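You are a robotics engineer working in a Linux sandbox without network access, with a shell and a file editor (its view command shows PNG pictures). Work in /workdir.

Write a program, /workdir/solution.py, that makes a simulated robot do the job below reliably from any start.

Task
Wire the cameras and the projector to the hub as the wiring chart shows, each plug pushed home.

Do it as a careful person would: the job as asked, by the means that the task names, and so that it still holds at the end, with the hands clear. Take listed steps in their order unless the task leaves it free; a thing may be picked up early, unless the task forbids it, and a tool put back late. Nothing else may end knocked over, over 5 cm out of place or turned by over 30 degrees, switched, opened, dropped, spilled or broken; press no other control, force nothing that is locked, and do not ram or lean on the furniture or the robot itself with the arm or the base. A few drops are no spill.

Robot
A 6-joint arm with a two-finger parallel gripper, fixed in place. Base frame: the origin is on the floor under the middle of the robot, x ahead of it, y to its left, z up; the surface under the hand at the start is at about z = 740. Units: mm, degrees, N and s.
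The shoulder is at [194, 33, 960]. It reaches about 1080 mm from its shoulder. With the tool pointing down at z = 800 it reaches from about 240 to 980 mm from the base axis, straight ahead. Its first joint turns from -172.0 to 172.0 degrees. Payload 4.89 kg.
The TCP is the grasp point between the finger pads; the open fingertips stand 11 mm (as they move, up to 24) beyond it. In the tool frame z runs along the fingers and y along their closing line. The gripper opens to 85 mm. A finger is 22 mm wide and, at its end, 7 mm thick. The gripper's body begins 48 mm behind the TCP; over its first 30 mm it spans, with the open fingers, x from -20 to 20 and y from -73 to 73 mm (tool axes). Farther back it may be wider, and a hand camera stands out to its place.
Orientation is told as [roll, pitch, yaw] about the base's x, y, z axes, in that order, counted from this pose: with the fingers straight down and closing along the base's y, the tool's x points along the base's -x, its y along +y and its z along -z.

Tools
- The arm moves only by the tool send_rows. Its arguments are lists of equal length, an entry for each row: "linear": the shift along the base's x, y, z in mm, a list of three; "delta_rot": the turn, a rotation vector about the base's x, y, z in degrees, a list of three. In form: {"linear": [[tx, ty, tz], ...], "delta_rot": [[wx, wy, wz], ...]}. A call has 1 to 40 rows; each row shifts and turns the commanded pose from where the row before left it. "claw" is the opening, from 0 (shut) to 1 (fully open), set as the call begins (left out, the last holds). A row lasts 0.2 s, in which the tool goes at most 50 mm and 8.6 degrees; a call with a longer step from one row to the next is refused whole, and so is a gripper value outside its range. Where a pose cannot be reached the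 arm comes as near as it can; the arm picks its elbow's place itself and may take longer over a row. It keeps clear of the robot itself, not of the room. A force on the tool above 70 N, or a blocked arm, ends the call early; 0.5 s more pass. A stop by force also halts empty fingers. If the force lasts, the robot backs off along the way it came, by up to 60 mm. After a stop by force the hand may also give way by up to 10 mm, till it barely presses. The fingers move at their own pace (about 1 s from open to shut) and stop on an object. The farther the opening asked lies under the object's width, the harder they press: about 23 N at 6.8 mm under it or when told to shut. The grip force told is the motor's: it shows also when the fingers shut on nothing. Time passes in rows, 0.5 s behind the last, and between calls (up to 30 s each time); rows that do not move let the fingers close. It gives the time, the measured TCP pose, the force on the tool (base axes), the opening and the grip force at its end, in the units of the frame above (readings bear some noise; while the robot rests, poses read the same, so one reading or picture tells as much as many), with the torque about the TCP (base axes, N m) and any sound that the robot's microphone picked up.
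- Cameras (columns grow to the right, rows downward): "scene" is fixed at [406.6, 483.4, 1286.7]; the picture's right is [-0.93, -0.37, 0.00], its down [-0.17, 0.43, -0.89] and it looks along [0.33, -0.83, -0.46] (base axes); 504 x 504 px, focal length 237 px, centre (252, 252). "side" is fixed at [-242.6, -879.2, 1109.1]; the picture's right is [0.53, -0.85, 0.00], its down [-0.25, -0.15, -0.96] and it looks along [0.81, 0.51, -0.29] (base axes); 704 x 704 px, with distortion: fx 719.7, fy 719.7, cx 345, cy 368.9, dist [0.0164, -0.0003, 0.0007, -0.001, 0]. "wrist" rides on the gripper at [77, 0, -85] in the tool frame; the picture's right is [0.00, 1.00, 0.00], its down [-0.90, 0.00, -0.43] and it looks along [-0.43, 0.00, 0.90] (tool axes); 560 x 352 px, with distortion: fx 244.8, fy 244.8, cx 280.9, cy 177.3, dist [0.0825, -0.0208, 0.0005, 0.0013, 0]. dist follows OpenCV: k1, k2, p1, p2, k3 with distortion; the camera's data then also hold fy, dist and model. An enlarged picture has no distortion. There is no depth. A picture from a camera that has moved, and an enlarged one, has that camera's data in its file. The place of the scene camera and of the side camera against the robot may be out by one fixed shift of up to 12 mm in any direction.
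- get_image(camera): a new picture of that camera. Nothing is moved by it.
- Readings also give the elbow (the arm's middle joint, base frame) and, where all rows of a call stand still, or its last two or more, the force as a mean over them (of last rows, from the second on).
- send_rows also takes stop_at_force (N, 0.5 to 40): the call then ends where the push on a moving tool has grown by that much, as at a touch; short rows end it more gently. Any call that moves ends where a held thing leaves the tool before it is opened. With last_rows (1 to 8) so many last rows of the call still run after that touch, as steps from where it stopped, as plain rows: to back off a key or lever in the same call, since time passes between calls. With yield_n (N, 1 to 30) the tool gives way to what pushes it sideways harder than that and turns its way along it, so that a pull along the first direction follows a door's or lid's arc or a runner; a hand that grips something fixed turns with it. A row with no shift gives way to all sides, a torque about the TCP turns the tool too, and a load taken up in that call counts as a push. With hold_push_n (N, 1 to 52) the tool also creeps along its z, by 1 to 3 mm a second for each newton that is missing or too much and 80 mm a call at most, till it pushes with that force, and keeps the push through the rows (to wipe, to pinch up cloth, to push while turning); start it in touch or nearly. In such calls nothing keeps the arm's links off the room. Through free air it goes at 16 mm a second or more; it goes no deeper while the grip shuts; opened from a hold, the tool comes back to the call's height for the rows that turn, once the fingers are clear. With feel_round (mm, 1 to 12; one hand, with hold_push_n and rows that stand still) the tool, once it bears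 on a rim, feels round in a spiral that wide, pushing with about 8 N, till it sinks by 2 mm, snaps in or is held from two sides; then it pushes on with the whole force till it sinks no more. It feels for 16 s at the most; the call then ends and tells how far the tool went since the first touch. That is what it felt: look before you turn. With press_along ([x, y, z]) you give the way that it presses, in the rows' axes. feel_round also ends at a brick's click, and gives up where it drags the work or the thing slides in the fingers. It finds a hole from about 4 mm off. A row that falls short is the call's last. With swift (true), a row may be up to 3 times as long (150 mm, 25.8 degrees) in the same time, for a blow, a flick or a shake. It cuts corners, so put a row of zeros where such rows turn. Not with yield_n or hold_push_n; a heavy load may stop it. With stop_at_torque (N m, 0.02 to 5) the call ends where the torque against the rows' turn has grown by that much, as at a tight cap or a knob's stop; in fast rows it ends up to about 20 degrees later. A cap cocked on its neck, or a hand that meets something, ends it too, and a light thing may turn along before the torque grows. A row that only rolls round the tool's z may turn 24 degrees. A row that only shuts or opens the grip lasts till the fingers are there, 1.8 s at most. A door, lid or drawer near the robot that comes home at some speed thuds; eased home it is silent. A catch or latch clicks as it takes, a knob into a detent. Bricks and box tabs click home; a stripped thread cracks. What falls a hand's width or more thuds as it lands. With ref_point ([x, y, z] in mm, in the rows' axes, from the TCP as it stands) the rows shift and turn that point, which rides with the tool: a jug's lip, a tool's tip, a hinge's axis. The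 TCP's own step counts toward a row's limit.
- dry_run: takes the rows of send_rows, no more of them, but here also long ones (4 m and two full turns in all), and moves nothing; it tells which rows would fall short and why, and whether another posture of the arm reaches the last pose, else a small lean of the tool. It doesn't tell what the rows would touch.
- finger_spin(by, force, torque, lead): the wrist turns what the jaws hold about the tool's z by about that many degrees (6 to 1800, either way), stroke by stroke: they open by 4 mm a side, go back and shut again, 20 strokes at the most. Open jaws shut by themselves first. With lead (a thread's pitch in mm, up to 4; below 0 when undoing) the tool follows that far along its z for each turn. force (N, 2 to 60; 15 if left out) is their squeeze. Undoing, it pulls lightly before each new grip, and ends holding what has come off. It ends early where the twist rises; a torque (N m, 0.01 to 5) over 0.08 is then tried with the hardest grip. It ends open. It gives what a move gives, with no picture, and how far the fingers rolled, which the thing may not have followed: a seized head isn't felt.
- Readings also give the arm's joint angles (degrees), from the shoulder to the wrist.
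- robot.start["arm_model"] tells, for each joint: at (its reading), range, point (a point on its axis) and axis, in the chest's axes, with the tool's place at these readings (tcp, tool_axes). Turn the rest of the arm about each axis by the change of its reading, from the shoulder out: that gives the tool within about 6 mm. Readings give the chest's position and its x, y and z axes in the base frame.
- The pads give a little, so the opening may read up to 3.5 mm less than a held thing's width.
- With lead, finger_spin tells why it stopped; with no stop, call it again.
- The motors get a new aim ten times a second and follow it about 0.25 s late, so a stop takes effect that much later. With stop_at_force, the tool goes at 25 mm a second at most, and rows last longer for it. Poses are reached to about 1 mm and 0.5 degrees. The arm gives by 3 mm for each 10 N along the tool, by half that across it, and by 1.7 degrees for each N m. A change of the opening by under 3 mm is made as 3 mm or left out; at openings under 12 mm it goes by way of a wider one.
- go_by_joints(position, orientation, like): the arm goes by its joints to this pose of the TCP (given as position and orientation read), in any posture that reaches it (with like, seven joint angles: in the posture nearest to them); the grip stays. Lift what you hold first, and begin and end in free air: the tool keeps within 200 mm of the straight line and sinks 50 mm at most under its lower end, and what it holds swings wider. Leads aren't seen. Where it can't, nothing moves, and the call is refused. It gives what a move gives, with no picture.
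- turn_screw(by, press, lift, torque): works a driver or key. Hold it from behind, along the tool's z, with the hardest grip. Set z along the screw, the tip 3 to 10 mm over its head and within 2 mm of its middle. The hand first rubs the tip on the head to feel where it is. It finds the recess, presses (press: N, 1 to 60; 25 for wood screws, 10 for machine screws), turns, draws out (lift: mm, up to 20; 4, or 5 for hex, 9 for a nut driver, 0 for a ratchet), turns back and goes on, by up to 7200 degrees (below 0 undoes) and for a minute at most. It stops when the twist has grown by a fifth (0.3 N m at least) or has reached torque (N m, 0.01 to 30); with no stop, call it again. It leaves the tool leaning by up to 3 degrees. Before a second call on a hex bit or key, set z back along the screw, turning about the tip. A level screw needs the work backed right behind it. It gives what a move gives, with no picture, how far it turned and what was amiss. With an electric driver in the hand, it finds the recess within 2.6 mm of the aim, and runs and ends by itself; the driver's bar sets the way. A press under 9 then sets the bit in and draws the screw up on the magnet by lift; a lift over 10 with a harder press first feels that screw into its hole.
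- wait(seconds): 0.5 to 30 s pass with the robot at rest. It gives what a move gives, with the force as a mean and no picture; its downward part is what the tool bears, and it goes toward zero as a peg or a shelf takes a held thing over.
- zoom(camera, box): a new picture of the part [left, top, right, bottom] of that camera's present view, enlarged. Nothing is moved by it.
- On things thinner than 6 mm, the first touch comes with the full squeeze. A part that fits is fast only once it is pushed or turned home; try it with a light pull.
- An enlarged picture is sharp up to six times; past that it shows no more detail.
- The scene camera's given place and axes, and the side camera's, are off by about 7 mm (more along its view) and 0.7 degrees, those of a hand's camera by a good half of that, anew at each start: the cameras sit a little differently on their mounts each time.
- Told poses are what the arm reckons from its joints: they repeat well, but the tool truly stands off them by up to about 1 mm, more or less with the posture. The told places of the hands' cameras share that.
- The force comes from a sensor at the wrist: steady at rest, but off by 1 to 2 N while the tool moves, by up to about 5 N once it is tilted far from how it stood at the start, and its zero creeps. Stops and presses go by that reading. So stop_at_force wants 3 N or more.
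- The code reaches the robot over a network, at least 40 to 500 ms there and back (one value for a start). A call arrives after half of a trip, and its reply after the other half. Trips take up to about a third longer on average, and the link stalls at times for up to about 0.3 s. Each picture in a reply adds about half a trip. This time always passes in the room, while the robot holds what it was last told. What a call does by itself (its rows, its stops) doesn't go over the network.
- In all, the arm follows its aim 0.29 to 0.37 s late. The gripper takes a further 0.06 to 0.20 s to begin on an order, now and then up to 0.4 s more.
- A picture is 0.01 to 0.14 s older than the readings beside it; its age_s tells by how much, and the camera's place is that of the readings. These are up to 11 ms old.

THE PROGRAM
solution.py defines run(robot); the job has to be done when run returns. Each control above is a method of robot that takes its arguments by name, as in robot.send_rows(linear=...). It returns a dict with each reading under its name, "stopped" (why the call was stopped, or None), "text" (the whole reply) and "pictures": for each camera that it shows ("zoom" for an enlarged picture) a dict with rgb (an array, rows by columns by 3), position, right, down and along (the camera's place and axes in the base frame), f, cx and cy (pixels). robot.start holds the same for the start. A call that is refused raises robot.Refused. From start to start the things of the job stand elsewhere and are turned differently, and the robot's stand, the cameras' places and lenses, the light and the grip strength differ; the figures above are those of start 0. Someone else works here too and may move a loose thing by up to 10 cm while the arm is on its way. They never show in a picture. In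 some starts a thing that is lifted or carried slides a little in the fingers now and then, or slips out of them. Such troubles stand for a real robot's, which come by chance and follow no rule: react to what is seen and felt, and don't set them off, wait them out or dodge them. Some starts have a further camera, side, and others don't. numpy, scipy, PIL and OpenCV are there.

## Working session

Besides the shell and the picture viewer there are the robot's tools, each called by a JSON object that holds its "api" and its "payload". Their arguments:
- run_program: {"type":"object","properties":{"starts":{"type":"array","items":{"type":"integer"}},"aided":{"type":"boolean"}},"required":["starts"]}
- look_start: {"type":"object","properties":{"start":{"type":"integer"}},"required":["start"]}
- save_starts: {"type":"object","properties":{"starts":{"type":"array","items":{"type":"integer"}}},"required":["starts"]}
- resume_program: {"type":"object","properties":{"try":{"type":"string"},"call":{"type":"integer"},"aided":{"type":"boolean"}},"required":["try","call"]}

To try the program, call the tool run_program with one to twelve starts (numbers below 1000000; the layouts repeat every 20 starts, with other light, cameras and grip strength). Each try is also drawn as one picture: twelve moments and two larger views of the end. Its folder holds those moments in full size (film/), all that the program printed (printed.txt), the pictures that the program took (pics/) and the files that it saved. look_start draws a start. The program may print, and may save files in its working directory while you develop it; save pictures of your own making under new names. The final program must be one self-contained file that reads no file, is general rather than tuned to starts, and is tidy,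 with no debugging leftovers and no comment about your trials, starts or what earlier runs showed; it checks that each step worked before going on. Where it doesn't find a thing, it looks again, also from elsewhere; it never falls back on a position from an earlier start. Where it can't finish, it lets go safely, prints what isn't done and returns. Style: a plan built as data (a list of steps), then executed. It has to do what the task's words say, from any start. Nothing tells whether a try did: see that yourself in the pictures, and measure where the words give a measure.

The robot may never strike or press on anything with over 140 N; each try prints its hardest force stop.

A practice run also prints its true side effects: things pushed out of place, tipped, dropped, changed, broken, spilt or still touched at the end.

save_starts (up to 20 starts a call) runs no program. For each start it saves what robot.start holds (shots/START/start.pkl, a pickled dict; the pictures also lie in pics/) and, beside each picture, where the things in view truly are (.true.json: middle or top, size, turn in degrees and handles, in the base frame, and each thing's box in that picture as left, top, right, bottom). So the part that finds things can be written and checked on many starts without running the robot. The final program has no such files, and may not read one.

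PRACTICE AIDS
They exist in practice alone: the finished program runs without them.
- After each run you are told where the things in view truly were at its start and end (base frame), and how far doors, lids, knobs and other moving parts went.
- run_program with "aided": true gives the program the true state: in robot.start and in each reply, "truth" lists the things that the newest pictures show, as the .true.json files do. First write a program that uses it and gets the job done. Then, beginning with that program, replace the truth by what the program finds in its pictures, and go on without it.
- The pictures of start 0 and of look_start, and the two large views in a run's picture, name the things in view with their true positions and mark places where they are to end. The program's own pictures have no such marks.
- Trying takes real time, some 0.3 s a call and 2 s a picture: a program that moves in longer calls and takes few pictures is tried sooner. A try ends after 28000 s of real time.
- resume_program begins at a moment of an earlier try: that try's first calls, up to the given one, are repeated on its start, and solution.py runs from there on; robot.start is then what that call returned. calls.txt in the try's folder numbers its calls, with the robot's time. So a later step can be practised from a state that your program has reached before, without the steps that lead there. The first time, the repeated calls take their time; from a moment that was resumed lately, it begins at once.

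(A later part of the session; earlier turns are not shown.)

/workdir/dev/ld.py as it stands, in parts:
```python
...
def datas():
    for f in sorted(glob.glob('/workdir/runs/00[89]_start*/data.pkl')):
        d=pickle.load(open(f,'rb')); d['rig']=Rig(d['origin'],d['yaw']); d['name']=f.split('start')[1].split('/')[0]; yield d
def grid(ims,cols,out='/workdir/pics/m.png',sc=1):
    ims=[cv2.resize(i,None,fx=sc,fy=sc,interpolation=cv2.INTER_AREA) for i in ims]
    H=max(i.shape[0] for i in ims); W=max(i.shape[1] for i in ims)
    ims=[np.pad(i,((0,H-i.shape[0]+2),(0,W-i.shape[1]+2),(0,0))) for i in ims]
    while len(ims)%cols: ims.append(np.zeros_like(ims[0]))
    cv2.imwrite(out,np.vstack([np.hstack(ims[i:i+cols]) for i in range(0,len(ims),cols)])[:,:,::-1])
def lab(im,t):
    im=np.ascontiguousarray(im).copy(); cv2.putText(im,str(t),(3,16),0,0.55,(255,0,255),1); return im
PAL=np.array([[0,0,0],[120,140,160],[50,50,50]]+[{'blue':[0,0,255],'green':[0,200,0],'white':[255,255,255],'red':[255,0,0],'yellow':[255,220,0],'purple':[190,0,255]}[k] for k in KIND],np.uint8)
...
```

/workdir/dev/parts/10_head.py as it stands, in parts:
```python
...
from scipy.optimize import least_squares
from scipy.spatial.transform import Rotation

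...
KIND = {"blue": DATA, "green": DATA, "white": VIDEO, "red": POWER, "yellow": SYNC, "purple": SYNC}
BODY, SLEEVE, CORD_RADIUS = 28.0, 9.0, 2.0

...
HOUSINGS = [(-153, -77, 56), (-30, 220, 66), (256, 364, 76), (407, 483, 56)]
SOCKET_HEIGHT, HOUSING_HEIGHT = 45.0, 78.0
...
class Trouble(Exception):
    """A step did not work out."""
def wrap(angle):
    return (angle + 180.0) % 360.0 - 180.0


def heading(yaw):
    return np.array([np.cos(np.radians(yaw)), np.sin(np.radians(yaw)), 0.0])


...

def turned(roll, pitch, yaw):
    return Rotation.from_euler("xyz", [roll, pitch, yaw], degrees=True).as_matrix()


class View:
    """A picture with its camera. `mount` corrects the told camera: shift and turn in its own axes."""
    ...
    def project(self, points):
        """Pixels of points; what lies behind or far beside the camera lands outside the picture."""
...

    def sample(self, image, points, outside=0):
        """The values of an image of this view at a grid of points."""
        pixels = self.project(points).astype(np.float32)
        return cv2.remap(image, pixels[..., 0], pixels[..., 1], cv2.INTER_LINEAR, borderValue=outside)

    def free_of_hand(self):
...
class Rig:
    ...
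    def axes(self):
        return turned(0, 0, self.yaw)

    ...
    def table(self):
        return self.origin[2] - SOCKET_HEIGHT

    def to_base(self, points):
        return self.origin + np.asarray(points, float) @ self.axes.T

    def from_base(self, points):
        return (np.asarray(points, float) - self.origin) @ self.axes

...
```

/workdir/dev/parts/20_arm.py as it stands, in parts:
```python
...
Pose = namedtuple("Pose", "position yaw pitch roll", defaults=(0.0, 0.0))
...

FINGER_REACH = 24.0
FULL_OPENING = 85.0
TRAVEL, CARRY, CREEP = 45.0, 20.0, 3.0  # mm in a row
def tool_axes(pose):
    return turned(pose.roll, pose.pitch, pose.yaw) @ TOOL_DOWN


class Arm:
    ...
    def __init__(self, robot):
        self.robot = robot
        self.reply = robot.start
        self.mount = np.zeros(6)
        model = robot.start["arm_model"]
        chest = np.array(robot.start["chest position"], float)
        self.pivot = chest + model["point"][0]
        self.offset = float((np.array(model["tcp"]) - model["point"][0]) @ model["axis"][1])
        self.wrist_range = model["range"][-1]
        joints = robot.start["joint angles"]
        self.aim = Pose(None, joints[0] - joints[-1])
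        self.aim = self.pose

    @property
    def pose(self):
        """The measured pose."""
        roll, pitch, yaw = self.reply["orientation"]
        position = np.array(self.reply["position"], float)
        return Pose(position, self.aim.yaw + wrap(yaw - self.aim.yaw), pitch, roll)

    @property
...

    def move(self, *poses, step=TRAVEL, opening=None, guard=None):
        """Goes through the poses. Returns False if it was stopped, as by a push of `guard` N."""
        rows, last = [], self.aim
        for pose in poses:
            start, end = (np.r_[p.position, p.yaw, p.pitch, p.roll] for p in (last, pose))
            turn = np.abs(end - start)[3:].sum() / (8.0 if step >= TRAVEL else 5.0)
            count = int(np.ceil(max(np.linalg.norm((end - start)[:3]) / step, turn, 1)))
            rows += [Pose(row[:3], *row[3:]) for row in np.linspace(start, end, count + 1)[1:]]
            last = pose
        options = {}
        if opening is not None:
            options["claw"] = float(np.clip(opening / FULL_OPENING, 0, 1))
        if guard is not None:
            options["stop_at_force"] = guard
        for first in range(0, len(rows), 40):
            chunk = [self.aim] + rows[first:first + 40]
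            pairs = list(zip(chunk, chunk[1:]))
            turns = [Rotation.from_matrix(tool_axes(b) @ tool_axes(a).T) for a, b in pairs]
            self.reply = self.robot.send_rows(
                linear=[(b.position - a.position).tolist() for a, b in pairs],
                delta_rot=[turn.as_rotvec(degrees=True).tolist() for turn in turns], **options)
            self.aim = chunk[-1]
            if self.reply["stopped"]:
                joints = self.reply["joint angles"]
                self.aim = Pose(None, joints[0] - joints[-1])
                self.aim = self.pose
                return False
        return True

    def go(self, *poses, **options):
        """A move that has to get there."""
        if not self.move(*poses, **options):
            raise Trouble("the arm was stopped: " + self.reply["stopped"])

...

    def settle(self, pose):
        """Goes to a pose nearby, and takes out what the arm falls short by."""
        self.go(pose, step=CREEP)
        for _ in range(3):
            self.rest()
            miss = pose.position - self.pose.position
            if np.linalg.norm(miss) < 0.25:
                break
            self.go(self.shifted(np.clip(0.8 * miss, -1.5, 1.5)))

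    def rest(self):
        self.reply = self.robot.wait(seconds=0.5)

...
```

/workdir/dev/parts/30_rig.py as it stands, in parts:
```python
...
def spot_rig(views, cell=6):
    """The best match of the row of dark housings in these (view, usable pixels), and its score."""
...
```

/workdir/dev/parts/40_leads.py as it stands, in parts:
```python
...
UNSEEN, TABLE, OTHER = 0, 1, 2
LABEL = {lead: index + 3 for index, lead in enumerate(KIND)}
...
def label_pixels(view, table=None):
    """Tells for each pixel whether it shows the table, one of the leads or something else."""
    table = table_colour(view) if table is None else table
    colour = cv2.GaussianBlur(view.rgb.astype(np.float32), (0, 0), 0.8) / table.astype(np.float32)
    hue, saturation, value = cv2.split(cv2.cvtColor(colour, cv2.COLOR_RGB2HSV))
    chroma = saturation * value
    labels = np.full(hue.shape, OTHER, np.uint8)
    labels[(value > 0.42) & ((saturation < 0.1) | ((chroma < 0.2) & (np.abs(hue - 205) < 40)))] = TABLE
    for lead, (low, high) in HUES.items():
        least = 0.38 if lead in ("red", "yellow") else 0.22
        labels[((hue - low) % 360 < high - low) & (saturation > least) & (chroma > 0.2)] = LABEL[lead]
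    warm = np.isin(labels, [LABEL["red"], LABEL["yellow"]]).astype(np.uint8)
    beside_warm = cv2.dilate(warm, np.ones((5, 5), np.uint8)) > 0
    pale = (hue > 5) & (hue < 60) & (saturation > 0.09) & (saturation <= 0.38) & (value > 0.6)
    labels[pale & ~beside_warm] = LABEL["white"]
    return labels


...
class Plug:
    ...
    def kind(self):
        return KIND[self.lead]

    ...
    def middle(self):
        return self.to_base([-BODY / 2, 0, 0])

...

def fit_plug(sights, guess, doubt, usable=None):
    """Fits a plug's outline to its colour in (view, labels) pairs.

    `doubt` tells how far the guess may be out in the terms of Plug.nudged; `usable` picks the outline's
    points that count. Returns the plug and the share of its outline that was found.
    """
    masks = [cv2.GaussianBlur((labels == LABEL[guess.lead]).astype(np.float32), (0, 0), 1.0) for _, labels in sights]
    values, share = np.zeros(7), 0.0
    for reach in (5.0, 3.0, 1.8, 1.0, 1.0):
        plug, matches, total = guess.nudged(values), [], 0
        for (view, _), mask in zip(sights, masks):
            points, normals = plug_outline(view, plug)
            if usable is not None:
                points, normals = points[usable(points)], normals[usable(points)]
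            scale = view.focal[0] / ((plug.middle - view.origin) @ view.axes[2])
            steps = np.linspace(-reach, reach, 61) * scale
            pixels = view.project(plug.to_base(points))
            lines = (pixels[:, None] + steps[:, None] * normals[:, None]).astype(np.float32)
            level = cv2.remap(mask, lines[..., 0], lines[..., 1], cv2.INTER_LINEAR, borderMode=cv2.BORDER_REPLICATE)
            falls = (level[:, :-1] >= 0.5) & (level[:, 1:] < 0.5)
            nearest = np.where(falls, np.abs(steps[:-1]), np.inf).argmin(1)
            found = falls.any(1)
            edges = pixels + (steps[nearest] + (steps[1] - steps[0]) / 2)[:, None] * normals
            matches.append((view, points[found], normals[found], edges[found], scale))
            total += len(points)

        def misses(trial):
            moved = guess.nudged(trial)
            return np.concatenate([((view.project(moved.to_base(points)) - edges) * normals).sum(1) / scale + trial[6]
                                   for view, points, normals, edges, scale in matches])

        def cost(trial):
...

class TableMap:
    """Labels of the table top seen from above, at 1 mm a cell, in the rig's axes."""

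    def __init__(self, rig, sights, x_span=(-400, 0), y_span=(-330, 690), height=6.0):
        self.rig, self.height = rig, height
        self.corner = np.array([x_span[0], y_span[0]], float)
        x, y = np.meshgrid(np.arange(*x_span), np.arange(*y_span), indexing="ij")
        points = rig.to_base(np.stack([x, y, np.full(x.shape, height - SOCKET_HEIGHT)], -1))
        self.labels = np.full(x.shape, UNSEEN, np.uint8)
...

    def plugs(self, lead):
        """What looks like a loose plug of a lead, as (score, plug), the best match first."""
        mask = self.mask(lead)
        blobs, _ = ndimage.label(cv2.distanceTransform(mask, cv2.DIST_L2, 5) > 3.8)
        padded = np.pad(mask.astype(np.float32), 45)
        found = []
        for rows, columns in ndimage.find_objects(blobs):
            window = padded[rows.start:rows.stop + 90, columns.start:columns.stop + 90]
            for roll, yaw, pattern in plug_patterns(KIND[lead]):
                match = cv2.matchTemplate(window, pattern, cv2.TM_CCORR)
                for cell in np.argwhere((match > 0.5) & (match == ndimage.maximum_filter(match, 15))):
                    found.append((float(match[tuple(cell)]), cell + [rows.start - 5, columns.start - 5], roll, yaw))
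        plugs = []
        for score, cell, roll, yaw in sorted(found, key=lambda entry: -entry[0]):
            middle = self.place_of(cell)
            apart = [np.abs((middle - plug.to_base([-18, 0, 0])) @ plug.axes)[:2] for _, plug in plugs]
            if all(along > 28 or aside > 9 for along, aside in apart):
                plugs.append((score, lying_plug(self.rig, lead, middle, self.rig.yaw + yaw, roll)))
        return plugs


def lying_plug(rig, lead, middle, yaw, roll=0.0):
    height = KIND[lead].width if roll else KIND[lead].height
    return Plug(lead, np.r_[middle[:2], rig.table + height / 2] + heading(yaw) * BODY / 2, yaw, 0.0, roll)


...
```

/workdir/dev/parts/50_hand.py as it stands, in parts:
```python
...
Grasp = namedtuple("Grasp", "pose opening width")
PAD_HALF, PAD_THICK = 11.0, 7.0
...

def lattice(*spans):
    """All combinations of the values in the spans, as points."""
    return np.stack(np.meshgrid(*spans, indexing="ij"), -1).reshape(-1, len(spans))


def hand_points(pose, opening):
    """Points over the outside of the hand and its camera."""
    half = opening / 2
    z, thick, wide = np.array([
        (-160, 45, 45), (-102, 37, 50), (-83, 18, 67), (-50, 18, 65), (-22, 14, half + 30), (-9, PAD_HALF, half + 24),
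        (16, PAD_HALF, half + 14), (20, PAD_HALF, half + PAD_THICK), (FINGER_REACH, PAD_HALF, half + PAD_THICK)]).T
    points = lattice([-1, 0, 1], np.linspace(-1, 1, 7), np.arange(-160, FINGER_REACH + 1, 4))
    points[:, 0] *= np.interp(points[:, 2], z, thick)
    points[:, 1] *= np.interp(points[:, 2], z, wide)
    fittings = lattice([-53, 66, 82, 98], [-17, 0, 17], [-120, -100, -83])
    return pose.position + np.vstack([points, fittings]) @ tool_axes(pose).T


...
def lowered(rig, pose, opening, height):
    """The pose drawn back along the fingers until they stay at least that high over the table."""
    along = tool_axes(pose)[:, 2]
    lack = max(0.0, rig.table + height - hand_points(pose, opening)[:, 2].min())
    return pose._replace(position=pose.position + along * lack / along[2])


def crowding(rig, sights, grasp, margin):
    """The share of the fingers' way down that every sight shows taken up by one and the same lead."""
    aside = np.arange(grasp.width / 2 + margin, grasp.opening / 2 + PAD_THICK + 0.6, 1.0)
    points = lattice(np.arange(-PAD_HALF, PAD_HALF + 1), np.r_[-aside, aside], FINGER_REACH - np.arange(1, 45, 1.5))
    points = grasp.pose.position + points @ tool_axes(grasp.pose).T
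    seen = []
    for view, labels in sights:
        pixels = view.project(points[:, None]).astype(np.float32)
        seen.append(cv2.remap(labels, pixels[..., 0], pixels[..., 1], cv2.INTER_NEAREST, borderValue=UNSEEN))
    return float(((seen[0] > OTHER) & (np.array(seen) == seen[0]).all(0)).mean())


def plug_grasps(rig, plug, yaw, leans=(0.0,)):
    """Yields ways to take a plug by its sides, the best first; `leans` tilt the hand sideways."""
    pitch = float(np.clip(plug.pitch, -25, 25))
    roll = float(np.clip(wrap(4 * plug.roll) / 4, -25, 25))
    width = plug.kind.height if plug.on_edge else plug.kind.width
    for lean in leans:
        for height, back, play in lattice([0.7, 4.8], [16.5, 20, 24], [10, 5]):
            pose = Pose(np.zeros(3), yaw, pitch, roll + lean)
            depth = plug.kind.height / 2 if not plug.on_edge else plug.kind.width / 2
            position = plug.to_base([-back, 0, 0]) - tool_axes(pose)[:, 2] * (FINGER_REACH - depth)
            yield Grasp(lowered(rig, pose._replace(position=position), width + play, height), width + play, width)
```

View /workdir/pics/m.png

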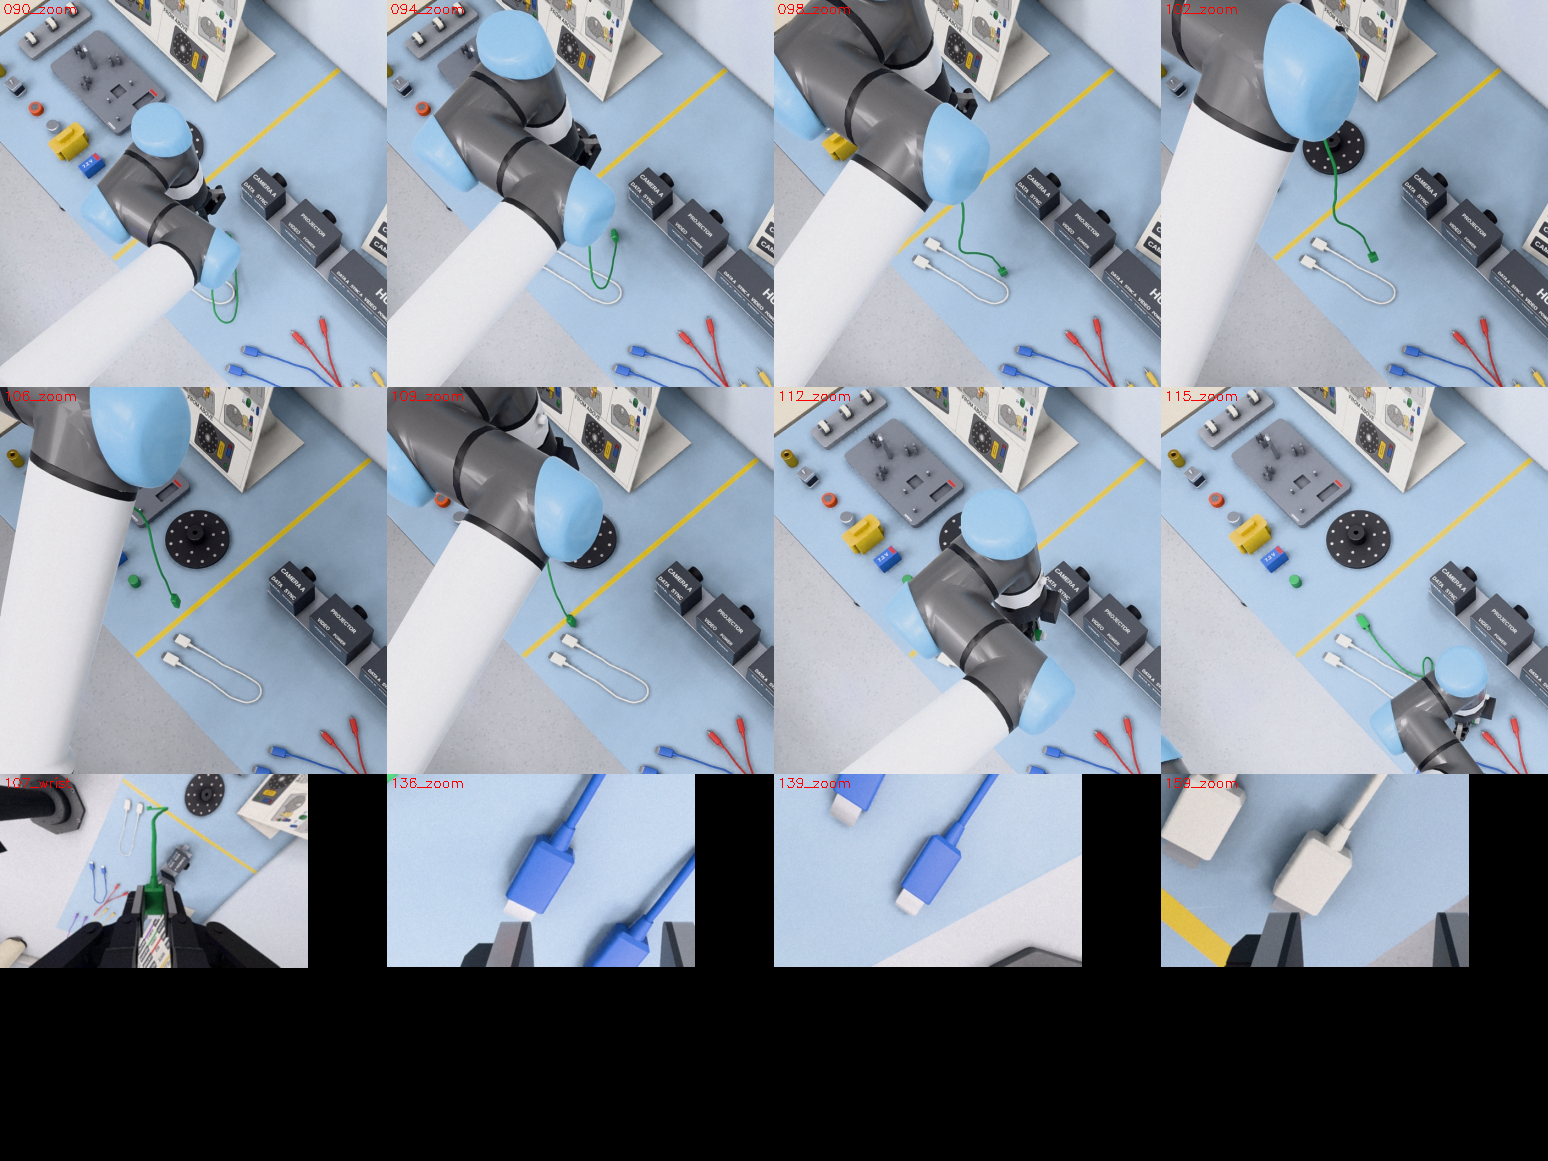

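```bash
cd /workdir && sed -n 76,104p runs/011_start2/calls.txt | cut -c1-260; python3 - <<'EOF'
import json,numpy as np
for n in ('073_zoom','107_wrist','122_zoom','136_zoom','139_zoom'):
    j=json.load(open('/workdir/runs/011_start2/pics/%s.json'%n)); print(n,{k:j[k] for k in j if k in('position','right','down','along')})
EOF
```

```text
76 123.9 s send_rows
77 125.1 s wait
78 125.4 s zoom
79 130.4 s send_rows
80 131.6 s wait
81 131.9 s zoom
82 138.4 s send_rows
83 139.7 s wait
84 140.0 s zoom
85 140.5 s get_image
86 145.5 s send_rows
87 145.8 s zoom
88 155.1 s send_rows
89 155.4 s zoom
90 167.2 s send_rows
91 167.5 s zoom
92 168.9 s send_rows
93 170.2 s wait
94 173.1 s send_rows
95 177.3 s send_rows
96 178.6 s wait
97 178.9 s zoom
98 181.7 s send_rows
99 183.0 s wait
100 183.3 s zoom
101 185.9 s send_rows
102 187.2 s wait
103 187.5 s zoom
104 193.3 s send_rows
073_zoom {'position': [649.9, -312.5, 928.9], 'right': [-0.3564, 0.9343, -0.0017], 'down': [0.8428, 0.3222, 0.431], 'along': [0.4033, 0.1521, -0.9023]}
107_wrist {'position': [782.6, -169.1, 1321.8], 'right': [0.9738, -0.2267, 0.0177], 'down': [-0.2117, -0.8757, 0.434], 'along': [-0.0829, -0.4264, -0.9007]}
122_zoom {'position': [642.0, -307.9, 1159.5], 'right': [0.2343, 0.9685, 0.0842], 'down': [0.9137, -0.2489, 0.3211], 'along': [0.3321, 0.0017, -0.9433]}
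136_zoom {'position': [511.9, -478.3, 927.7], 'right': [-0.9584, -0.2852, 0.013], 'down': [-0.2515, 0.8651, 0.4339], 'along': [-0.1349, 0.4126, -0.9009]}
139_zoom {'position': [491.2, -369.8, 962.8], 'right': [-0.9584, -0.2851, 0.013], 'down': [-0.2515, 0.8651, 0.4339], 'along': [-0.1349, 0.4126, -0.9008]}
```

```bash
cd /workdir && python3 - <<'EOF'
import pickle,numpy as np
for i in (0,2):
    s=pickle.load(open('shots/%d/start.pkl'%i,'rb'))
    m=s['arm_model']
    print(s['chest position'],s['position'],s['joint angles'])
    for k in m: print(k,m[k])
print([k for k in s]); print(s['text'][:600])
import glob
for i in range(20):
    s=pickle.load(open('shots/%d/start.pkl'%i,'rb')); print(i,s['chest position'],np.round(np.array(s['chest position'])+s['arm_model']['point'][0]),s['position'])
EOF
```

```text
[0.2, 0.2, 960.1] [323.6, -504.6, 1048.8] [-76.0, 9.7, 0.0, 93.4, 103.0, 90.0, -76.0]
at [-76.03, 9.66, 0.0, 93.36, 103.03, 90.01, -76.02]
range [[-170.0, 170.0], [-95.0, 112.0], [0.0, 0.0], [2.0, 164.0], [-66.0, 273.0], [-170.0, 170.0], [-175.0, 175.0]]
point [[60.0, 0.0, 0.0], [193.9, 33.3, 0.0], [193.9, 33.3, 0.0], [84.0, -67.5, 419.0], [176.2, -438.2, 330.6], [299.5, -407.5, 330.6], [323.6, -504.5, 230.6]]
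axis [[0.0, 0.0, 1.0], [0.9704, 0.2414, 0.0], [0.0, 0.0, 0.0], [0.9704, 0.2414, 0.0], [-0.9704, -0.2414, 0.0], [-0.2414, 0.9704, 0.0], [-0.0002, -0.0001, -1.0]]
slides [False, False, False, False, False, False, False]
tcp [323.6, -504.6, 88.6]
tool_axes [[-1.0, 0.0001, 0.0002], [0.0001, 1.0, -0.0001], [-0.0002, -0.0001, -1.0]]
[0.1, -0.1, 960.0] [305.0, -470.9, 1096.7] [-77.1, 3.3, 0.0, 93.4, 96.7, 90.0, -77.1]
at [-77.12, 3.28, 0.0, 93.4, 96.69, 90.0, -77.11]
range [[-170.0, 170.0], [-95.0, 112.0], [0.0, 0.0], [2.0, 164.0], [-66.0, 273.0], [-170.0, 170.0], [-175.0, 175.0]]
point [[60.0, 0.0, 0.0], [194.5, 30.8, 0.0], [194.5, 30.8, 0.0], [72.2, -22.1, 424.3], [159.0, -401.7, 378.7], [282.8, -373.4, 378.7], [305.1, -470.9, 278.8]]
axis [[0.0, 0.0, 1.0], [0.9748, 0.2229, 0.0], [0.0, 0.0, 0.0], [0.9748, 0.2229, 0.0], [-0.9748, -0.2229, 0.0], [-0.2229, 0.9748, -0.0002], [0.0, -0.0002, -1.0]]
slides [False, False, False, False, False, False, False]
tcp [305.1, -470.9, 136.7]
tool_axes [[-1.0, 0.0002, 0.0], [0.0002, 1.0, -0.0002], [0.0, -0.0002, -1.0]]
['stopped', 'text', 'time_s', 'position', 'orientation', 'contact_force', 'torque', 'grip_width', 'grip_force', 'joint angles', 'elbow', 'chest position', 'chest axes', 'pictures', 'arm_model']
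time_s: 0.0
position: [305.0, -470.9, 1096.7]
orientation: [0.0, 0.0, 0.0]
contact_force: [0.0, 0.0, 0.0]
torque: [0.0, 0.0, 0.0]
grip_width: 85.1
grip_force: 0.1
joint angles: [-77.1, 3.3, 0.0, 93.4, 96.7, 90.0, -77.1]
elbow: [71.9, -22.1, 1384.0]
chest position: [0.1, -0.1, 960.0]
chest axes: [[1.0, 0.0, 0.0], [0.0, 1.0, 0.0], [0.0, 0.0, 1.0]]
0 [0.2, 0.2, 960.1] [ 60.   0. 960.] [323.6, -504.6, 1048.8]
1 [-0.1, 0.1, 960.1] [ 60.   0. 960.] [322.3, -393.8, 1067.0]
2 [0.1, -0.1, 960.0] [ 60.  -0. 960.] [305.0, -470.9, 1096.7]
3 [-0.2, 0.0, 960.0] [ 60.   0. 960.] [106.7, -483.3, 1081.5]
4 [0.0, 0.0, 960.0] [ 60.   0. 960.] [296.2, -460.4, 1112.9]
5 [-0.0, -0.0, 960.0] [ 60.   0. 960.] [533.2, -185.0, 1080.7]
6 [0.0, 0.1, 960.0] [ 60.   0. 960.] [381.6, -336.4, 1123.1]
7 [-0.2, 0.1, 960.1] [ 60.   0. 960.] [-27.9, -576.7, 1028.1]
8 [0.1, -0.0, 960.1] [ 60.   0. 960.] [452.7, -84.3, 1044.7]
9 [0.1, -0.2, 960.1] [ 60.  -0. 960.] [407.6, -328.8, 1053.1]
10 [0.1, -0.2, 959.9] [ 60.  -0. 960.] [571.6, -170.8, 1059.2]
11 [-0.1, -0.1, 959.8] [ 60.  -0. 960.] [521.5, -146.8, 1058.2]
12 [-0.1, -0.0, 960.1] [ 60.   0. 960.] [559.3, -39.4, 1046.1]
13 [-0.0, -0.2, 959.8] [ 60.  -0. 960.] [364.5, -413.2, 1116.6]
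14 [-0.0, 0.1, 959.9] [ 60.   0. 960.] [482.9, -62.7, 1052.4]
15 [-0.1, -0.1, 960.2] [ 60.  -0. 960.] [455.0, -266.5, 1100.5]
16 [0.2, 0.0, 960.0] [ 60.   0. 960.] [431.4, -107.8, 1082.5]
17 [-0.1, 0.0, 960.1] [ 60.   0. 960.] [527.7, -353.1, 1031.3]
18 [-0.1, 0.0, 959.9] [ 60.   0. 960.] [154.5, -452.4, 1112.6]
19 [0.1, -0.0, 960.0] [ 60.   0. 960.] [-151.3, -761.3, 994.3]
```

```bash
cd /workdir && python3 - <<'EOF'
exec(open('dev/ld.py').read())
for d in datas():
    if d['name']=='2':
        for t in d['truth']:
            if 'plug' in t['name'] and t['name'][0] in 'rg': print(t)
EOF
python3 - <<'EOF'
exec(open('/workdir/dev/ld.py').read())
for i in range(20):
    s=pickle.load(open('/workdir/shots/%d/start.pkl'%i,'rb')); v=View(s['pictures']['scene'])
    rig,sc=spot_rig([(v,np.ones(v.rgb.shape[:2],np.float32))])
    out=[]
    for x,y in ((-120,430),(-110,560),(-120,-50),(-230,200),(-300,200)):
        p=rig.to_base([x+30,y,0]); R=np.hypot(p[0]-60,p[1]); r=np.sqrt(R*R-134**2)-100
        out.append((int(R),int(960-242+np.sqrt(max(0,795**2-r*r))-740)))
    print(i,rig.origin.round(),rig.yaw,round(sc,2),out)
EOF
```

```text
{'name': 'red plug', 'centre': [535.0, -481.0, 746.0], 'size': [12.0, 12.0, 46.0], 'yaw': 169.0, 'tilt': 90, 'foot_top_z': [740.0, 752.0]}
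{'name': 'red plug', 'centre': [562.0, -533.0, 746.0], 'size': [12.0, 12.0, 46.0], 'yaw': -49.0, 'tilt': 90, 'foot_top_z': [740.0, 752.0]}
{'name': 'green plug', 'centre': [730.0, -280.0, 746.0], 'size': [17.0, 11.0, 46.0], 'yaw': -68.0, 'tilt': 88, 'foot_top_z': [740.0, 752.0]}
{'name': 'green plug', 'centre': [744.0, -321.0, 745.0], 'size': [17.0, 11.0, 46.0], 'yaw': -65.0, 'tilt': 90, 'foot_top_z': [740.0, 751.0]}
0 [ 442. -561.  785.] -42.0 0.5 [(628, 584), (702, 510), (606, 602), (460, 696), (390, 726)]
1 [ 311. -635.  785.] -44.0 0.55 [(551, 643), (608, 600), (626, 585), (429, 710), (361, 737)]
2 [ 466. -585.  785.] -42.0 0.55 [(659, 556), (729, 478), (639, 575), (493, 678), (424, 713)]
3 [ 493. -697.  785.] -46.0 0.66 [(757, 442), (819, 338), (745, 457), (602, 605), (532, 655)]
4 [ 383. -569.  785.] -44.0 0.51 [(591, 614), (664, 551), (586, 618), (427, 711), (358, 738)]
5 [ 433. -631.  785.] -46.0 0.61 [(675, 540), (743, 460), (660, 555), (513, 667), (443, 704)]
6 [ 323. -647.  785.] -44.0 0.49 [(568, 631), (623, 588), (641, 572), (446, 703), (377, 731)]
7 [ 385. -799.  785.] -46.0 0.71 [(718, 492), (759, 439), (801, 372), (612, 597), (544, 648)]
8 [ 361. -571.  785.] -46.0 0.59 [(585, 618), (660, 555), (577, 625), (420, 714), (350, 740)]
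9 [ 392. -660.  785.] -40.0 0.46 [(604, 604), (655, 559), (681, 534), (487, 682), (419, 715)]
10 [ 267. -692.  785.] -48.0 0.67 [(576, 626), (625, 586), (668, 547), (466, 693), (398, 723)]
11 [ 347. -677.  785.] -44.0 0.52 [(603, 604), (656, 559), (676, 538), (484, 683), (416, 716)]
12 [ 461. -583.  785.] -36.0 0.49 [(609, 600), (670, 545), (644, 570), (468, 692), (399, 723)]
13 [ 461. -635.  785.] -44.0 0.52 [(687, 527), (753, 447), (678, 536), (530, 657), (460, 696)]
14 [ 320. -588.  785.] -40.0 0.5 [(508, 670), (568, 631), (590, 615), (386, 728), (318, 750)]
15 [ 461. -605.  785.] -44.0 0.61 [(676, 539), (747, 456), (652, 563), (510, 669), (440, 705)]
16 [ 403. -757.  785.] -46.0 0.64 [(709, 503), (756, 442), (766, 428), (588, 617), (518, 664)]
17 [ 475. -613.  785.] -46.0 0.55 [(707, 505), (780, 407), (663, 552), (534, 654), (464, 694)]
18 [ 455. -647.  785.] -44.0 0.53 [(686, 528), (750, 451), (687, 528), (533, 655), (463, 694)]
19 [ 277. -697.  785.] -46.0 0.67 [(571, 629), (617, 593), (677, 538), (469, 691), (402, 722)]
```

```bash
cd /workdir && python3 - <<'EOF'
import re
p='dev/parts/20_arm.py'
s=open(p).read()
s=s.replace('''        self.wrist_range = model["range"][-1]
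        joints = robot.start["joint angles"]
        self.aim = Pose(None, joints[0] - joints[-1])
        self.aim = self.pose
''','''        self.wrist_range = model["range"][-1]
        self.aim = self.pose
''')
s=s.replace('''        roll, pitch, yaw = self.reply["orientation"]
        position = np.array(self.reply["position"], float)
        return Pose(position, self.aim.yaw + wrap(yaw - self.aim.yaw), pitch, roll)
''','''        roll, pitch, yaw = self.reply["orientation"]
        winding = self.reply["joint angles"][0] - self.reply["joint angles"][-1]
        return Pose(np.array(self.reply["position"], float), winding + wrap(yaw - winding), pitch, roll)
''')
s=s.replace('''            if self.reply["stopped"]:
                joints = self.reply["joint angles"]
                self.aim = Pose(None, joints[0] - joints[-1])
                self.aim = self.pose
                return False
''','''            short = np.linalg.norm(self.pose.position - self.aim.position) > 16 or abs(self.pose.yaw - self.aim.yaw) > 4
            if self.reply["stopped"] or short:
                self.aim = self.pose
                return False
''')
s=s.replace('''            raise Trouble("the arm was stopped: " + self.reply["stopped"])''','''            raise Trouble(self.reply["stopped"] or "the arm fell short")''')
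s=s.replace('''    def move(self, *poses''','''    def within_reach(self, position):
        """The position, lowered as far as is needed for the arm to get there with the fingers down."""
        out = np.sqrt(max(np.sum((position - self.pivot)[:2] ** 2) - self.offset ** 2, 0.0)) - WRIST_BACK
        ceiling = self.pivot[2] - WRIST_UP + np.sqrt(max(ARM_LENGTH ** 2 - out ** 2, 0.0))
        return np.r_[position[:2], min(position[2], ceiling)]

    def move(self, *poses''')
s=s.replace('''FINGER_REACH = 24.0''','''# How far the arm stretches from shoulder to wrist, and where the wrist is from the TCP.
ARM_LENGTH, WRIST_BACK, WRIST_UP = 790.0, 100.0, 242.0
FINGER_REACH = 24.0''')
old=s[s.index("    def settle("):s.index("    def rest(")]
s=s.replace(old,'''    def settle(self, pose, run_up):
        """Comes to a pose by a short run-up, and takes out what the arm misses it by when it comes that way."""
        aim = pose
        for _ in range(3):
            self.go(aim._replace(position=aim.position - run_up), aim, step=CREEP)
            self.rest()
            miss = pose.position - self.pose.position
            if np.linalg.norm(np.cross(miss, run_up)) < 0.35 * np.linalg.norm(run_up):
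                break
            aim = aim._replace(position=aim.position + np.clip(miss, -2, 2))

''')
open(p,'w').write(s)

p='dev/parts/10_head.py'
s=open(p).read()
s=s.replace("BODY, SLEEVE, CORD_RADIUS = 28.0, 9.0, 2.0","BODY, SLEEVE, CORD, CORD_WIDTH = 28.0, 9.0, 380.0, 4.0")
s=s.replace("from scipy.spatial.transform import Rotation","from scipy.sparse.csgraph import dijkstra\nfrom scipy.spatial.distance import cdist\nfrom scipy.spatial.transform import Rotation")
s=s.replace('''def turned(''','''def unit(vector):
    return vector / max(np.linalg.norm(vector), 1e-9)


def lattice(*spans):
    """All combinations of the values in the spans, as points."""
    return np.stack(np.meshgrid(*spans, indexing="ij"), -1).reshape(-1, len(spans))


def turned(''')
open(p,'w').write(s)

p='dev/parts/40_leads.py'
s=open(p).read()
old=s[s.index("class TableMap:"):s.index("    def plugs(self, lead):")]
new='''def square(size):
    return np.ones((size, size), np.uint8)


class TableMap:
    """Labels of the table top seen from above, at 1 mm a cell, in the rig's axes."""

    CORNER, SHAPE, HEIGHT = np.array([-400.0, -330.0]), (400, 1020), 5.0

    def __init__(self, rig, sights):
        self.rig = rig
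        self.places = self.place_of(np.stack(np.indices(self.SHAPE), -1))
        self.labels = np.full(self.SHAPE, UNSEEN, np.uint8)
        nearest = np.full(self.SHAPE, np.inf)
        for view, labels in sights:
            seen = view.sample(labels, self.places, cv2.INTER_NEAREST)
            distance = np.where(seen != UNSEEN, np.linalg.norm(self.places - view.origin, axis=-1), np.inf)
            self.labels = np.where(distance < nearest, seen, self.labels)
            nearest = np.minimum(distance, nearest)

    def place_of(self, cells):
        flat = self.CORNER + cells
        return self.rig.to_base(np.concatenate([flat, np.full_like(flat[..., :1], self.HEIGHT - SOCKET_HEIGHT)], -1))

    def values_at(self, image, points):
        """The values of an image of this map under the points; beyond the map, those at its rim."""
        cells = np.round(self.rig.from_base(points)[..., :2] - self.CORNER).astype(int)
        cells = np.clip(cells, 0, np.array(self.SHAPE) - 1)
        return image[cells[..., 0], cells[..., 1]]

    def backdrop(self):
        """The labels of what only looks like a lead: the pale floor, and a strip of tape across the table."""
        bare = cv2.morphologyEx((self.labels == TABLE).astype(np.uint8), cv2.MORPH_OPEN, square(7))
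        patches, count = ndimage.label(cv2.dilate(bare, square(15)))
        if not count:
            raise Trouble("the table is not in sight")
        largest = patches == 1 + np.argmax(np.bincount(patches.ravel())[1:])
        backdrop = np.full(self.SHAPE, LABEL["white"], np.uint8)
        cv2.fillConvexPoly(backdrop, cv2.convexHull(cv2.findNonZero(bare * largest)), TABLE)
        broad = cv2.morphologyEx(self.mask("yellow"), cv2.MORPH_OPEN, square(7))
        backdrop[(backdrop == TABLE) & (ndimage.maximum_filter1d(broad.sum(0), 9) > 150)] = LABEL["yellow"]
        return backdrop

    def mask(self, lead):
        return cv2.morphologyEx((self.labels == LABEL[lead]).astype(np.uint8), cv2.MORPH_CLOSE, square(3))

    def room(self, lead):
        """For each cell, how far it is to the nearest thing other than this lead, or to the work area's rim."""
        own = cv2.dilate(self.mask(lead), square(7)) > 0
        things = cv2.morphologyEx((self.labels != TABLE).astype(np.uint8), cv2.MORPH_OPEN, square(3)) > 0
        x, y = np.moveaxis(self.rig.from_base(self.places)[..., :2], -1, 0)
        free = (own | ~things) & (x < -50) & (y < HOUSINGS[-1][1] + 95)
        return ndimage.distance_transform_edt(np.pad(free, 1))[1:-1, 1:-1]

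    def cord(self, lead):
        """Points along the middle of a lead's cord, a few mm apart, and the way it runs at each."""
        mask = self.mask(lead)
        depth = cv2.GaussianBlur(cv2.distanceTransform(mask, cv2.DIST_L2, 5), (0, 0), 1.0)
        ridge = (depth > 0.8) & (depth > ndimage.maximum_filter(depth, 3) - 0.25)
        cells = np.argwhere(ridge & (ndimage.maximum_filter(depth, 7) < 3.4))
        cells = cells[np.unique(cells // 4, axis=0, return_index=True)[1]]
        down, across = np.gradient(cv2.GaussianBlur(mask.astype(np.float32), (0, 0), 1.5))
        double = cv2.GaussianBlur(np.dstack([across ** 2 - down ** 2, -2 * down * across]), (0, 0), 4.0)[tuple(cells.T)]
        return self.place_of(cells), self.rig.yaw + np.degrees(np.arctan2(double[:, 1], double[:, 0])) / 2

'''
s=s.replace(old,new)
s=s.replace('''def lying_plug(''','''def lengths_along(points, start):
    """How far each point of a cord is from a start, going along the cord and across small gaps in it."""
    steps = cdist(*[np.vstack([start, points])[:, :2]] * 2)
    return dijkstra(steps * np.clip(steps / 15, 1, None) ** 2, indices=0)[1:]


def lying_plug(''')
s=s.replace("cv2.dilate(warm, np.ones((5, 5), np.uint8))","cv2.dilate(warm, square(5))")
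# shaded edges for plugs seen against glossy things
s=s.replace('''def fit_plug(sights, guess, doubt, usable=None):
    """Fits a plug's outline to its colour in (view, labels) pairs.
''','''def lead_image(view, labels, lead):
    """1 where the lead's colour shows."""
    return (labels == LABEL[lead]).astype(np.float32)


def lit_image(view, labels, lead):
    """How brightly the lead's colour shows, so that it stands out from its own dim reflection."""
    value = view.rgb.max(2).astype(np.float32)
    vivid = value - view.rgb.min(2) if lead != "white" else view.rgb[..., 0].astype(np.float32)
    return np.log(vivid + 25) / np.log(4)


def fit_plug(sights, guess, doubt, usable=None, image=lead_image):
    """Fits a plug's outline to the edges of its colour in (view, labels) pairs.
''')
old=s[s.index("    masks = [cv2.GaussianBlur((labels"):s.index("    values, share = np.zeros(7)")]
s=s.replace(old,'''    masks = [cv2.GaussianBlur(image(view, labels, guess.lead), (0, 0), 1.2) for view, labels in sights]
''')
old=s[s.index("            steps = np.linspace(-reach"):s.index("            matches.append(")]
s=s.replace(old,'''            steps = np.arange(-reach, reach + 0.01, 0.05)
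            pixels = view.project(plug.to_base(points))
            lines = (pixels[:, None] + scale * steps[:, None] * normals[:, None]).astype(np.float32)
            level = cv2.remap(mask, lines[..., 0], lines[..., 1], cv2.INTER_LINEAR, borderMode=cv2.BORDER_REPLICATE)
            falls, steps = level[:, :-10] - level[:, 10:], steps[5:-5]
            best = (falls * (1 - 0.5 * np.abs(steps) / reach)).argmax(1)
            found = falls[np.arange(len(best)), best] > 0.12
            edges = pixels + scale * steps[best][:, None] * normals
''')
s=s.replace("for reach in (5.0, 3.0, 1.8, 1.0, 1.0):","for reach in (5.0, 3.0, 1.8, 1.2, 1.2):")
open(p,'w').write(s)

p='dev/parts/10_head.py'
s=open(p).read()
s=s.replace('''    def sample(self, image, points, outside=0):
        """The values of an image of this view at a grid of points."""
        pixels = self.project(points).astype(np.float32)
        return cv2.remap(image, pixels[..., 0], pixels[..., 1], cv2.INTER_LINEAR, borderValue=outside)
''','''    def sample(self, image, points, how=cv2.INTER_LINEAR):
        """The values of an image of this view at a grid of points; 0 outside the picture."""
        pixels = self.project(points).astype(np.float32)
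        return cv2.remap(image, pixels[..., 0], pixels[..., 1], how)
''')
open(p,'w').write(s)

p='dev/parts/50_hand.py'
s=open(p).read()
old=s[s.index("def lattice("):s.index("def hand_points(")]
s=s.replace(old,'')
old=s[s.index("    seen = []\n"):s.index("def plug_grasps")]
s=s.replace(old,'''    seen = np.array([view.sample(labels, points[:, None], cv2.INTER_NEAREST) for view, labels in sights])
    return float(((seen[0] > OTHER) & (seen == seen[0]).all(0)).mean())


''')
old=s[s.index("def plug_grasps"):]
s=s.replace(old,'''def plug_grasps(rig, plug, yaw):
    """Yields ways to take a plug by its sides, the best first."""
    pose = Pose(None, yaw, float(np.clip(plug.pitch, -25, 25)), float(np.clip(wrap(4 * plug.roll) / 4, -25, 25)))
    width, depth = plug.kind[:2][::-1 if plug.on_edge else 1]
    for height, back, play in lattice([0.7, 4.8], [16.5, 20, 24], [10, 5]):
        position = plug.to_base([-back, 0, 0]) - tool_axes(pose)[:, 2] * (FINGER_REACH - depth / 2)
        yield Grasp(lowered(rig, pose._replace(position=position), width + play, height), width + play, width)


def cord_grasp(rig, point, yaw):
    return Grasp(Pose(np.r_[point[:2], rig.table + FINGER_REACH], yaw), 14.0, CORD_WIDTH)


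def cord_is_clear(table, lead, grasp):
    """Whether the map shows nothing but this cord, running straight, where the fingers would come down."""
    half = grasp.opening / 2 + PAD_THICK + 1
    local = lattice(np.arange(-PAD_HALF - 1, PAD_HALF + 2), np.arange(-half, half + 1), [0])
    labels = table.values_at(table.labels, grasp.pose.position + local @ tool_axes(grasp.pose).T)
    own = labels == LABEL[lead]
    between = np.abs(local[:, 1]) < grasp.opening / 2 - 1
    return ((labels > OTHER) & ~(own & between)).sum() < 4 and (own & between).sum() > 50
''')
s=s.replace('def crowding(rig, sights, grasp, margin):','def crowding(sights, grasp):').replace("grasp.width / 2 + margin","grasp.width / 2 + 1.5")
open(p,'w').write(s)
EOF
cat > dev/v7.py <<'EOF'
exec(open('/workdir/dev/ld.py').read())
ims=[];E=[]
for d in datas():
    rig=d['rig']; vs=[View(p,d['mount']) for p in d['over']]; t0=time.time()
    M=TableMap(rig,[(v,label_pixels(v)) for v in vs]); bd=M.backdrop(); M.labels[(M.labels==bd)&(bd>OTHER)]=OTHER; im=PAL[M.labels]
    P={l:[p for s,p in M.plugs(l) if s>0.8] for l in KIND}; L=[]
    for l in KIND:
        pts,yaws=M.cord(l)
        if len(P[l])==2:
            S=lengths_along(np.vstack([pts,P[l][1].to_base([-37,0,0])]),P[l][0].to_base([-37,0,0])); L.append(int(S[-1]))
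        for q,y in zip(pts,yaws):
            ok=cord_is_clear(M,l,cord_grasp(rig,q,y))
            a=(rig.from_base(q)[:2]-M.CORNER)[::-1]; b=(rig.from_base(q+8*heading(y+90))[:2]-M.CORNER)[::-1]
            cv2.line(im,tuple(a.astype(int)),tuple(b.astype(int)),(0,255,255) if ok else (255,128,0),1)
    print(d['name'],L,round(time.time()-t0,1))
    ims.append(lab(im,d['name']))
    for t,a,b in d['close']:
        l=t['name'].split()[0]; c=np.array(t['centre'])
        if not P[l] or t['tilt']<89.5: continue
        g=min(P[l],key=lambda p:np.linalg.norm(p.middle-c))
        if np.linalg.norm(g.middle-c)>10: continue
        S=[(v,label_pixels(v)) for v in (View(a,d['mount']),View(b,d['mount']))]; t0=time.time()
        p,sh=fit_plug(S,g,[5,5,3,10,6,10]); k=p.kind
        e=(p.to_base([(k.tip-37)/2,0,0])-c)@turned(0,0,p.yaw); e[2]=p.middle[2]-rig.table-k.height/2
        E.append([*e,wrap(2*(p.yaw-t['yaw']-90))/2,p.pitch,p.roll,sh,time.time()-t0])
np.set_printoptions(suppress=True); print(np.percentile(E,[0,10,50,90,100],axis=0).round(2))
grid(ims[3:9],2,sc=0.9)
EOF
python3 dev/v7.py
```

```text
1 [378, 375, 424, 319, 379] 1.2
19 [382, 378, 101, 381] 1.4
12 [380, 419, 377, 419, 379] 1.8
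18 [379, 404, 418, 379, 378] 1.4
2 [381, 377, 376, 143, 414] 1.6
23 [378, 378, 247, 384, 381, 375] 1.2
4 [381, 141, 378, 386, 379] 1.3
6 [379, 376, 393, 423, 379] 1.7
7 [381, 390, 444, 69] 1.5
9 [379, 397, 378, 423, 425, 378] 1.3
[[ -1.21  -1.41  -0.8  -26.73  -2.5   -1.05   0.48   0.06]
 [ -0.67  -0.81  -0.34  -0.4   -1.48  -0.57   0.89   0.07]
 [  0.04  -0.11   0.22   0.01  -0.3    0.14   1.     0.07]
 [  0.67   1.12   0.86   0.45   0.77   1.1    1.     0.08]
 [  1.17   1.8    1.24   5.74   7.85  97.42   1.     0.12]]
```

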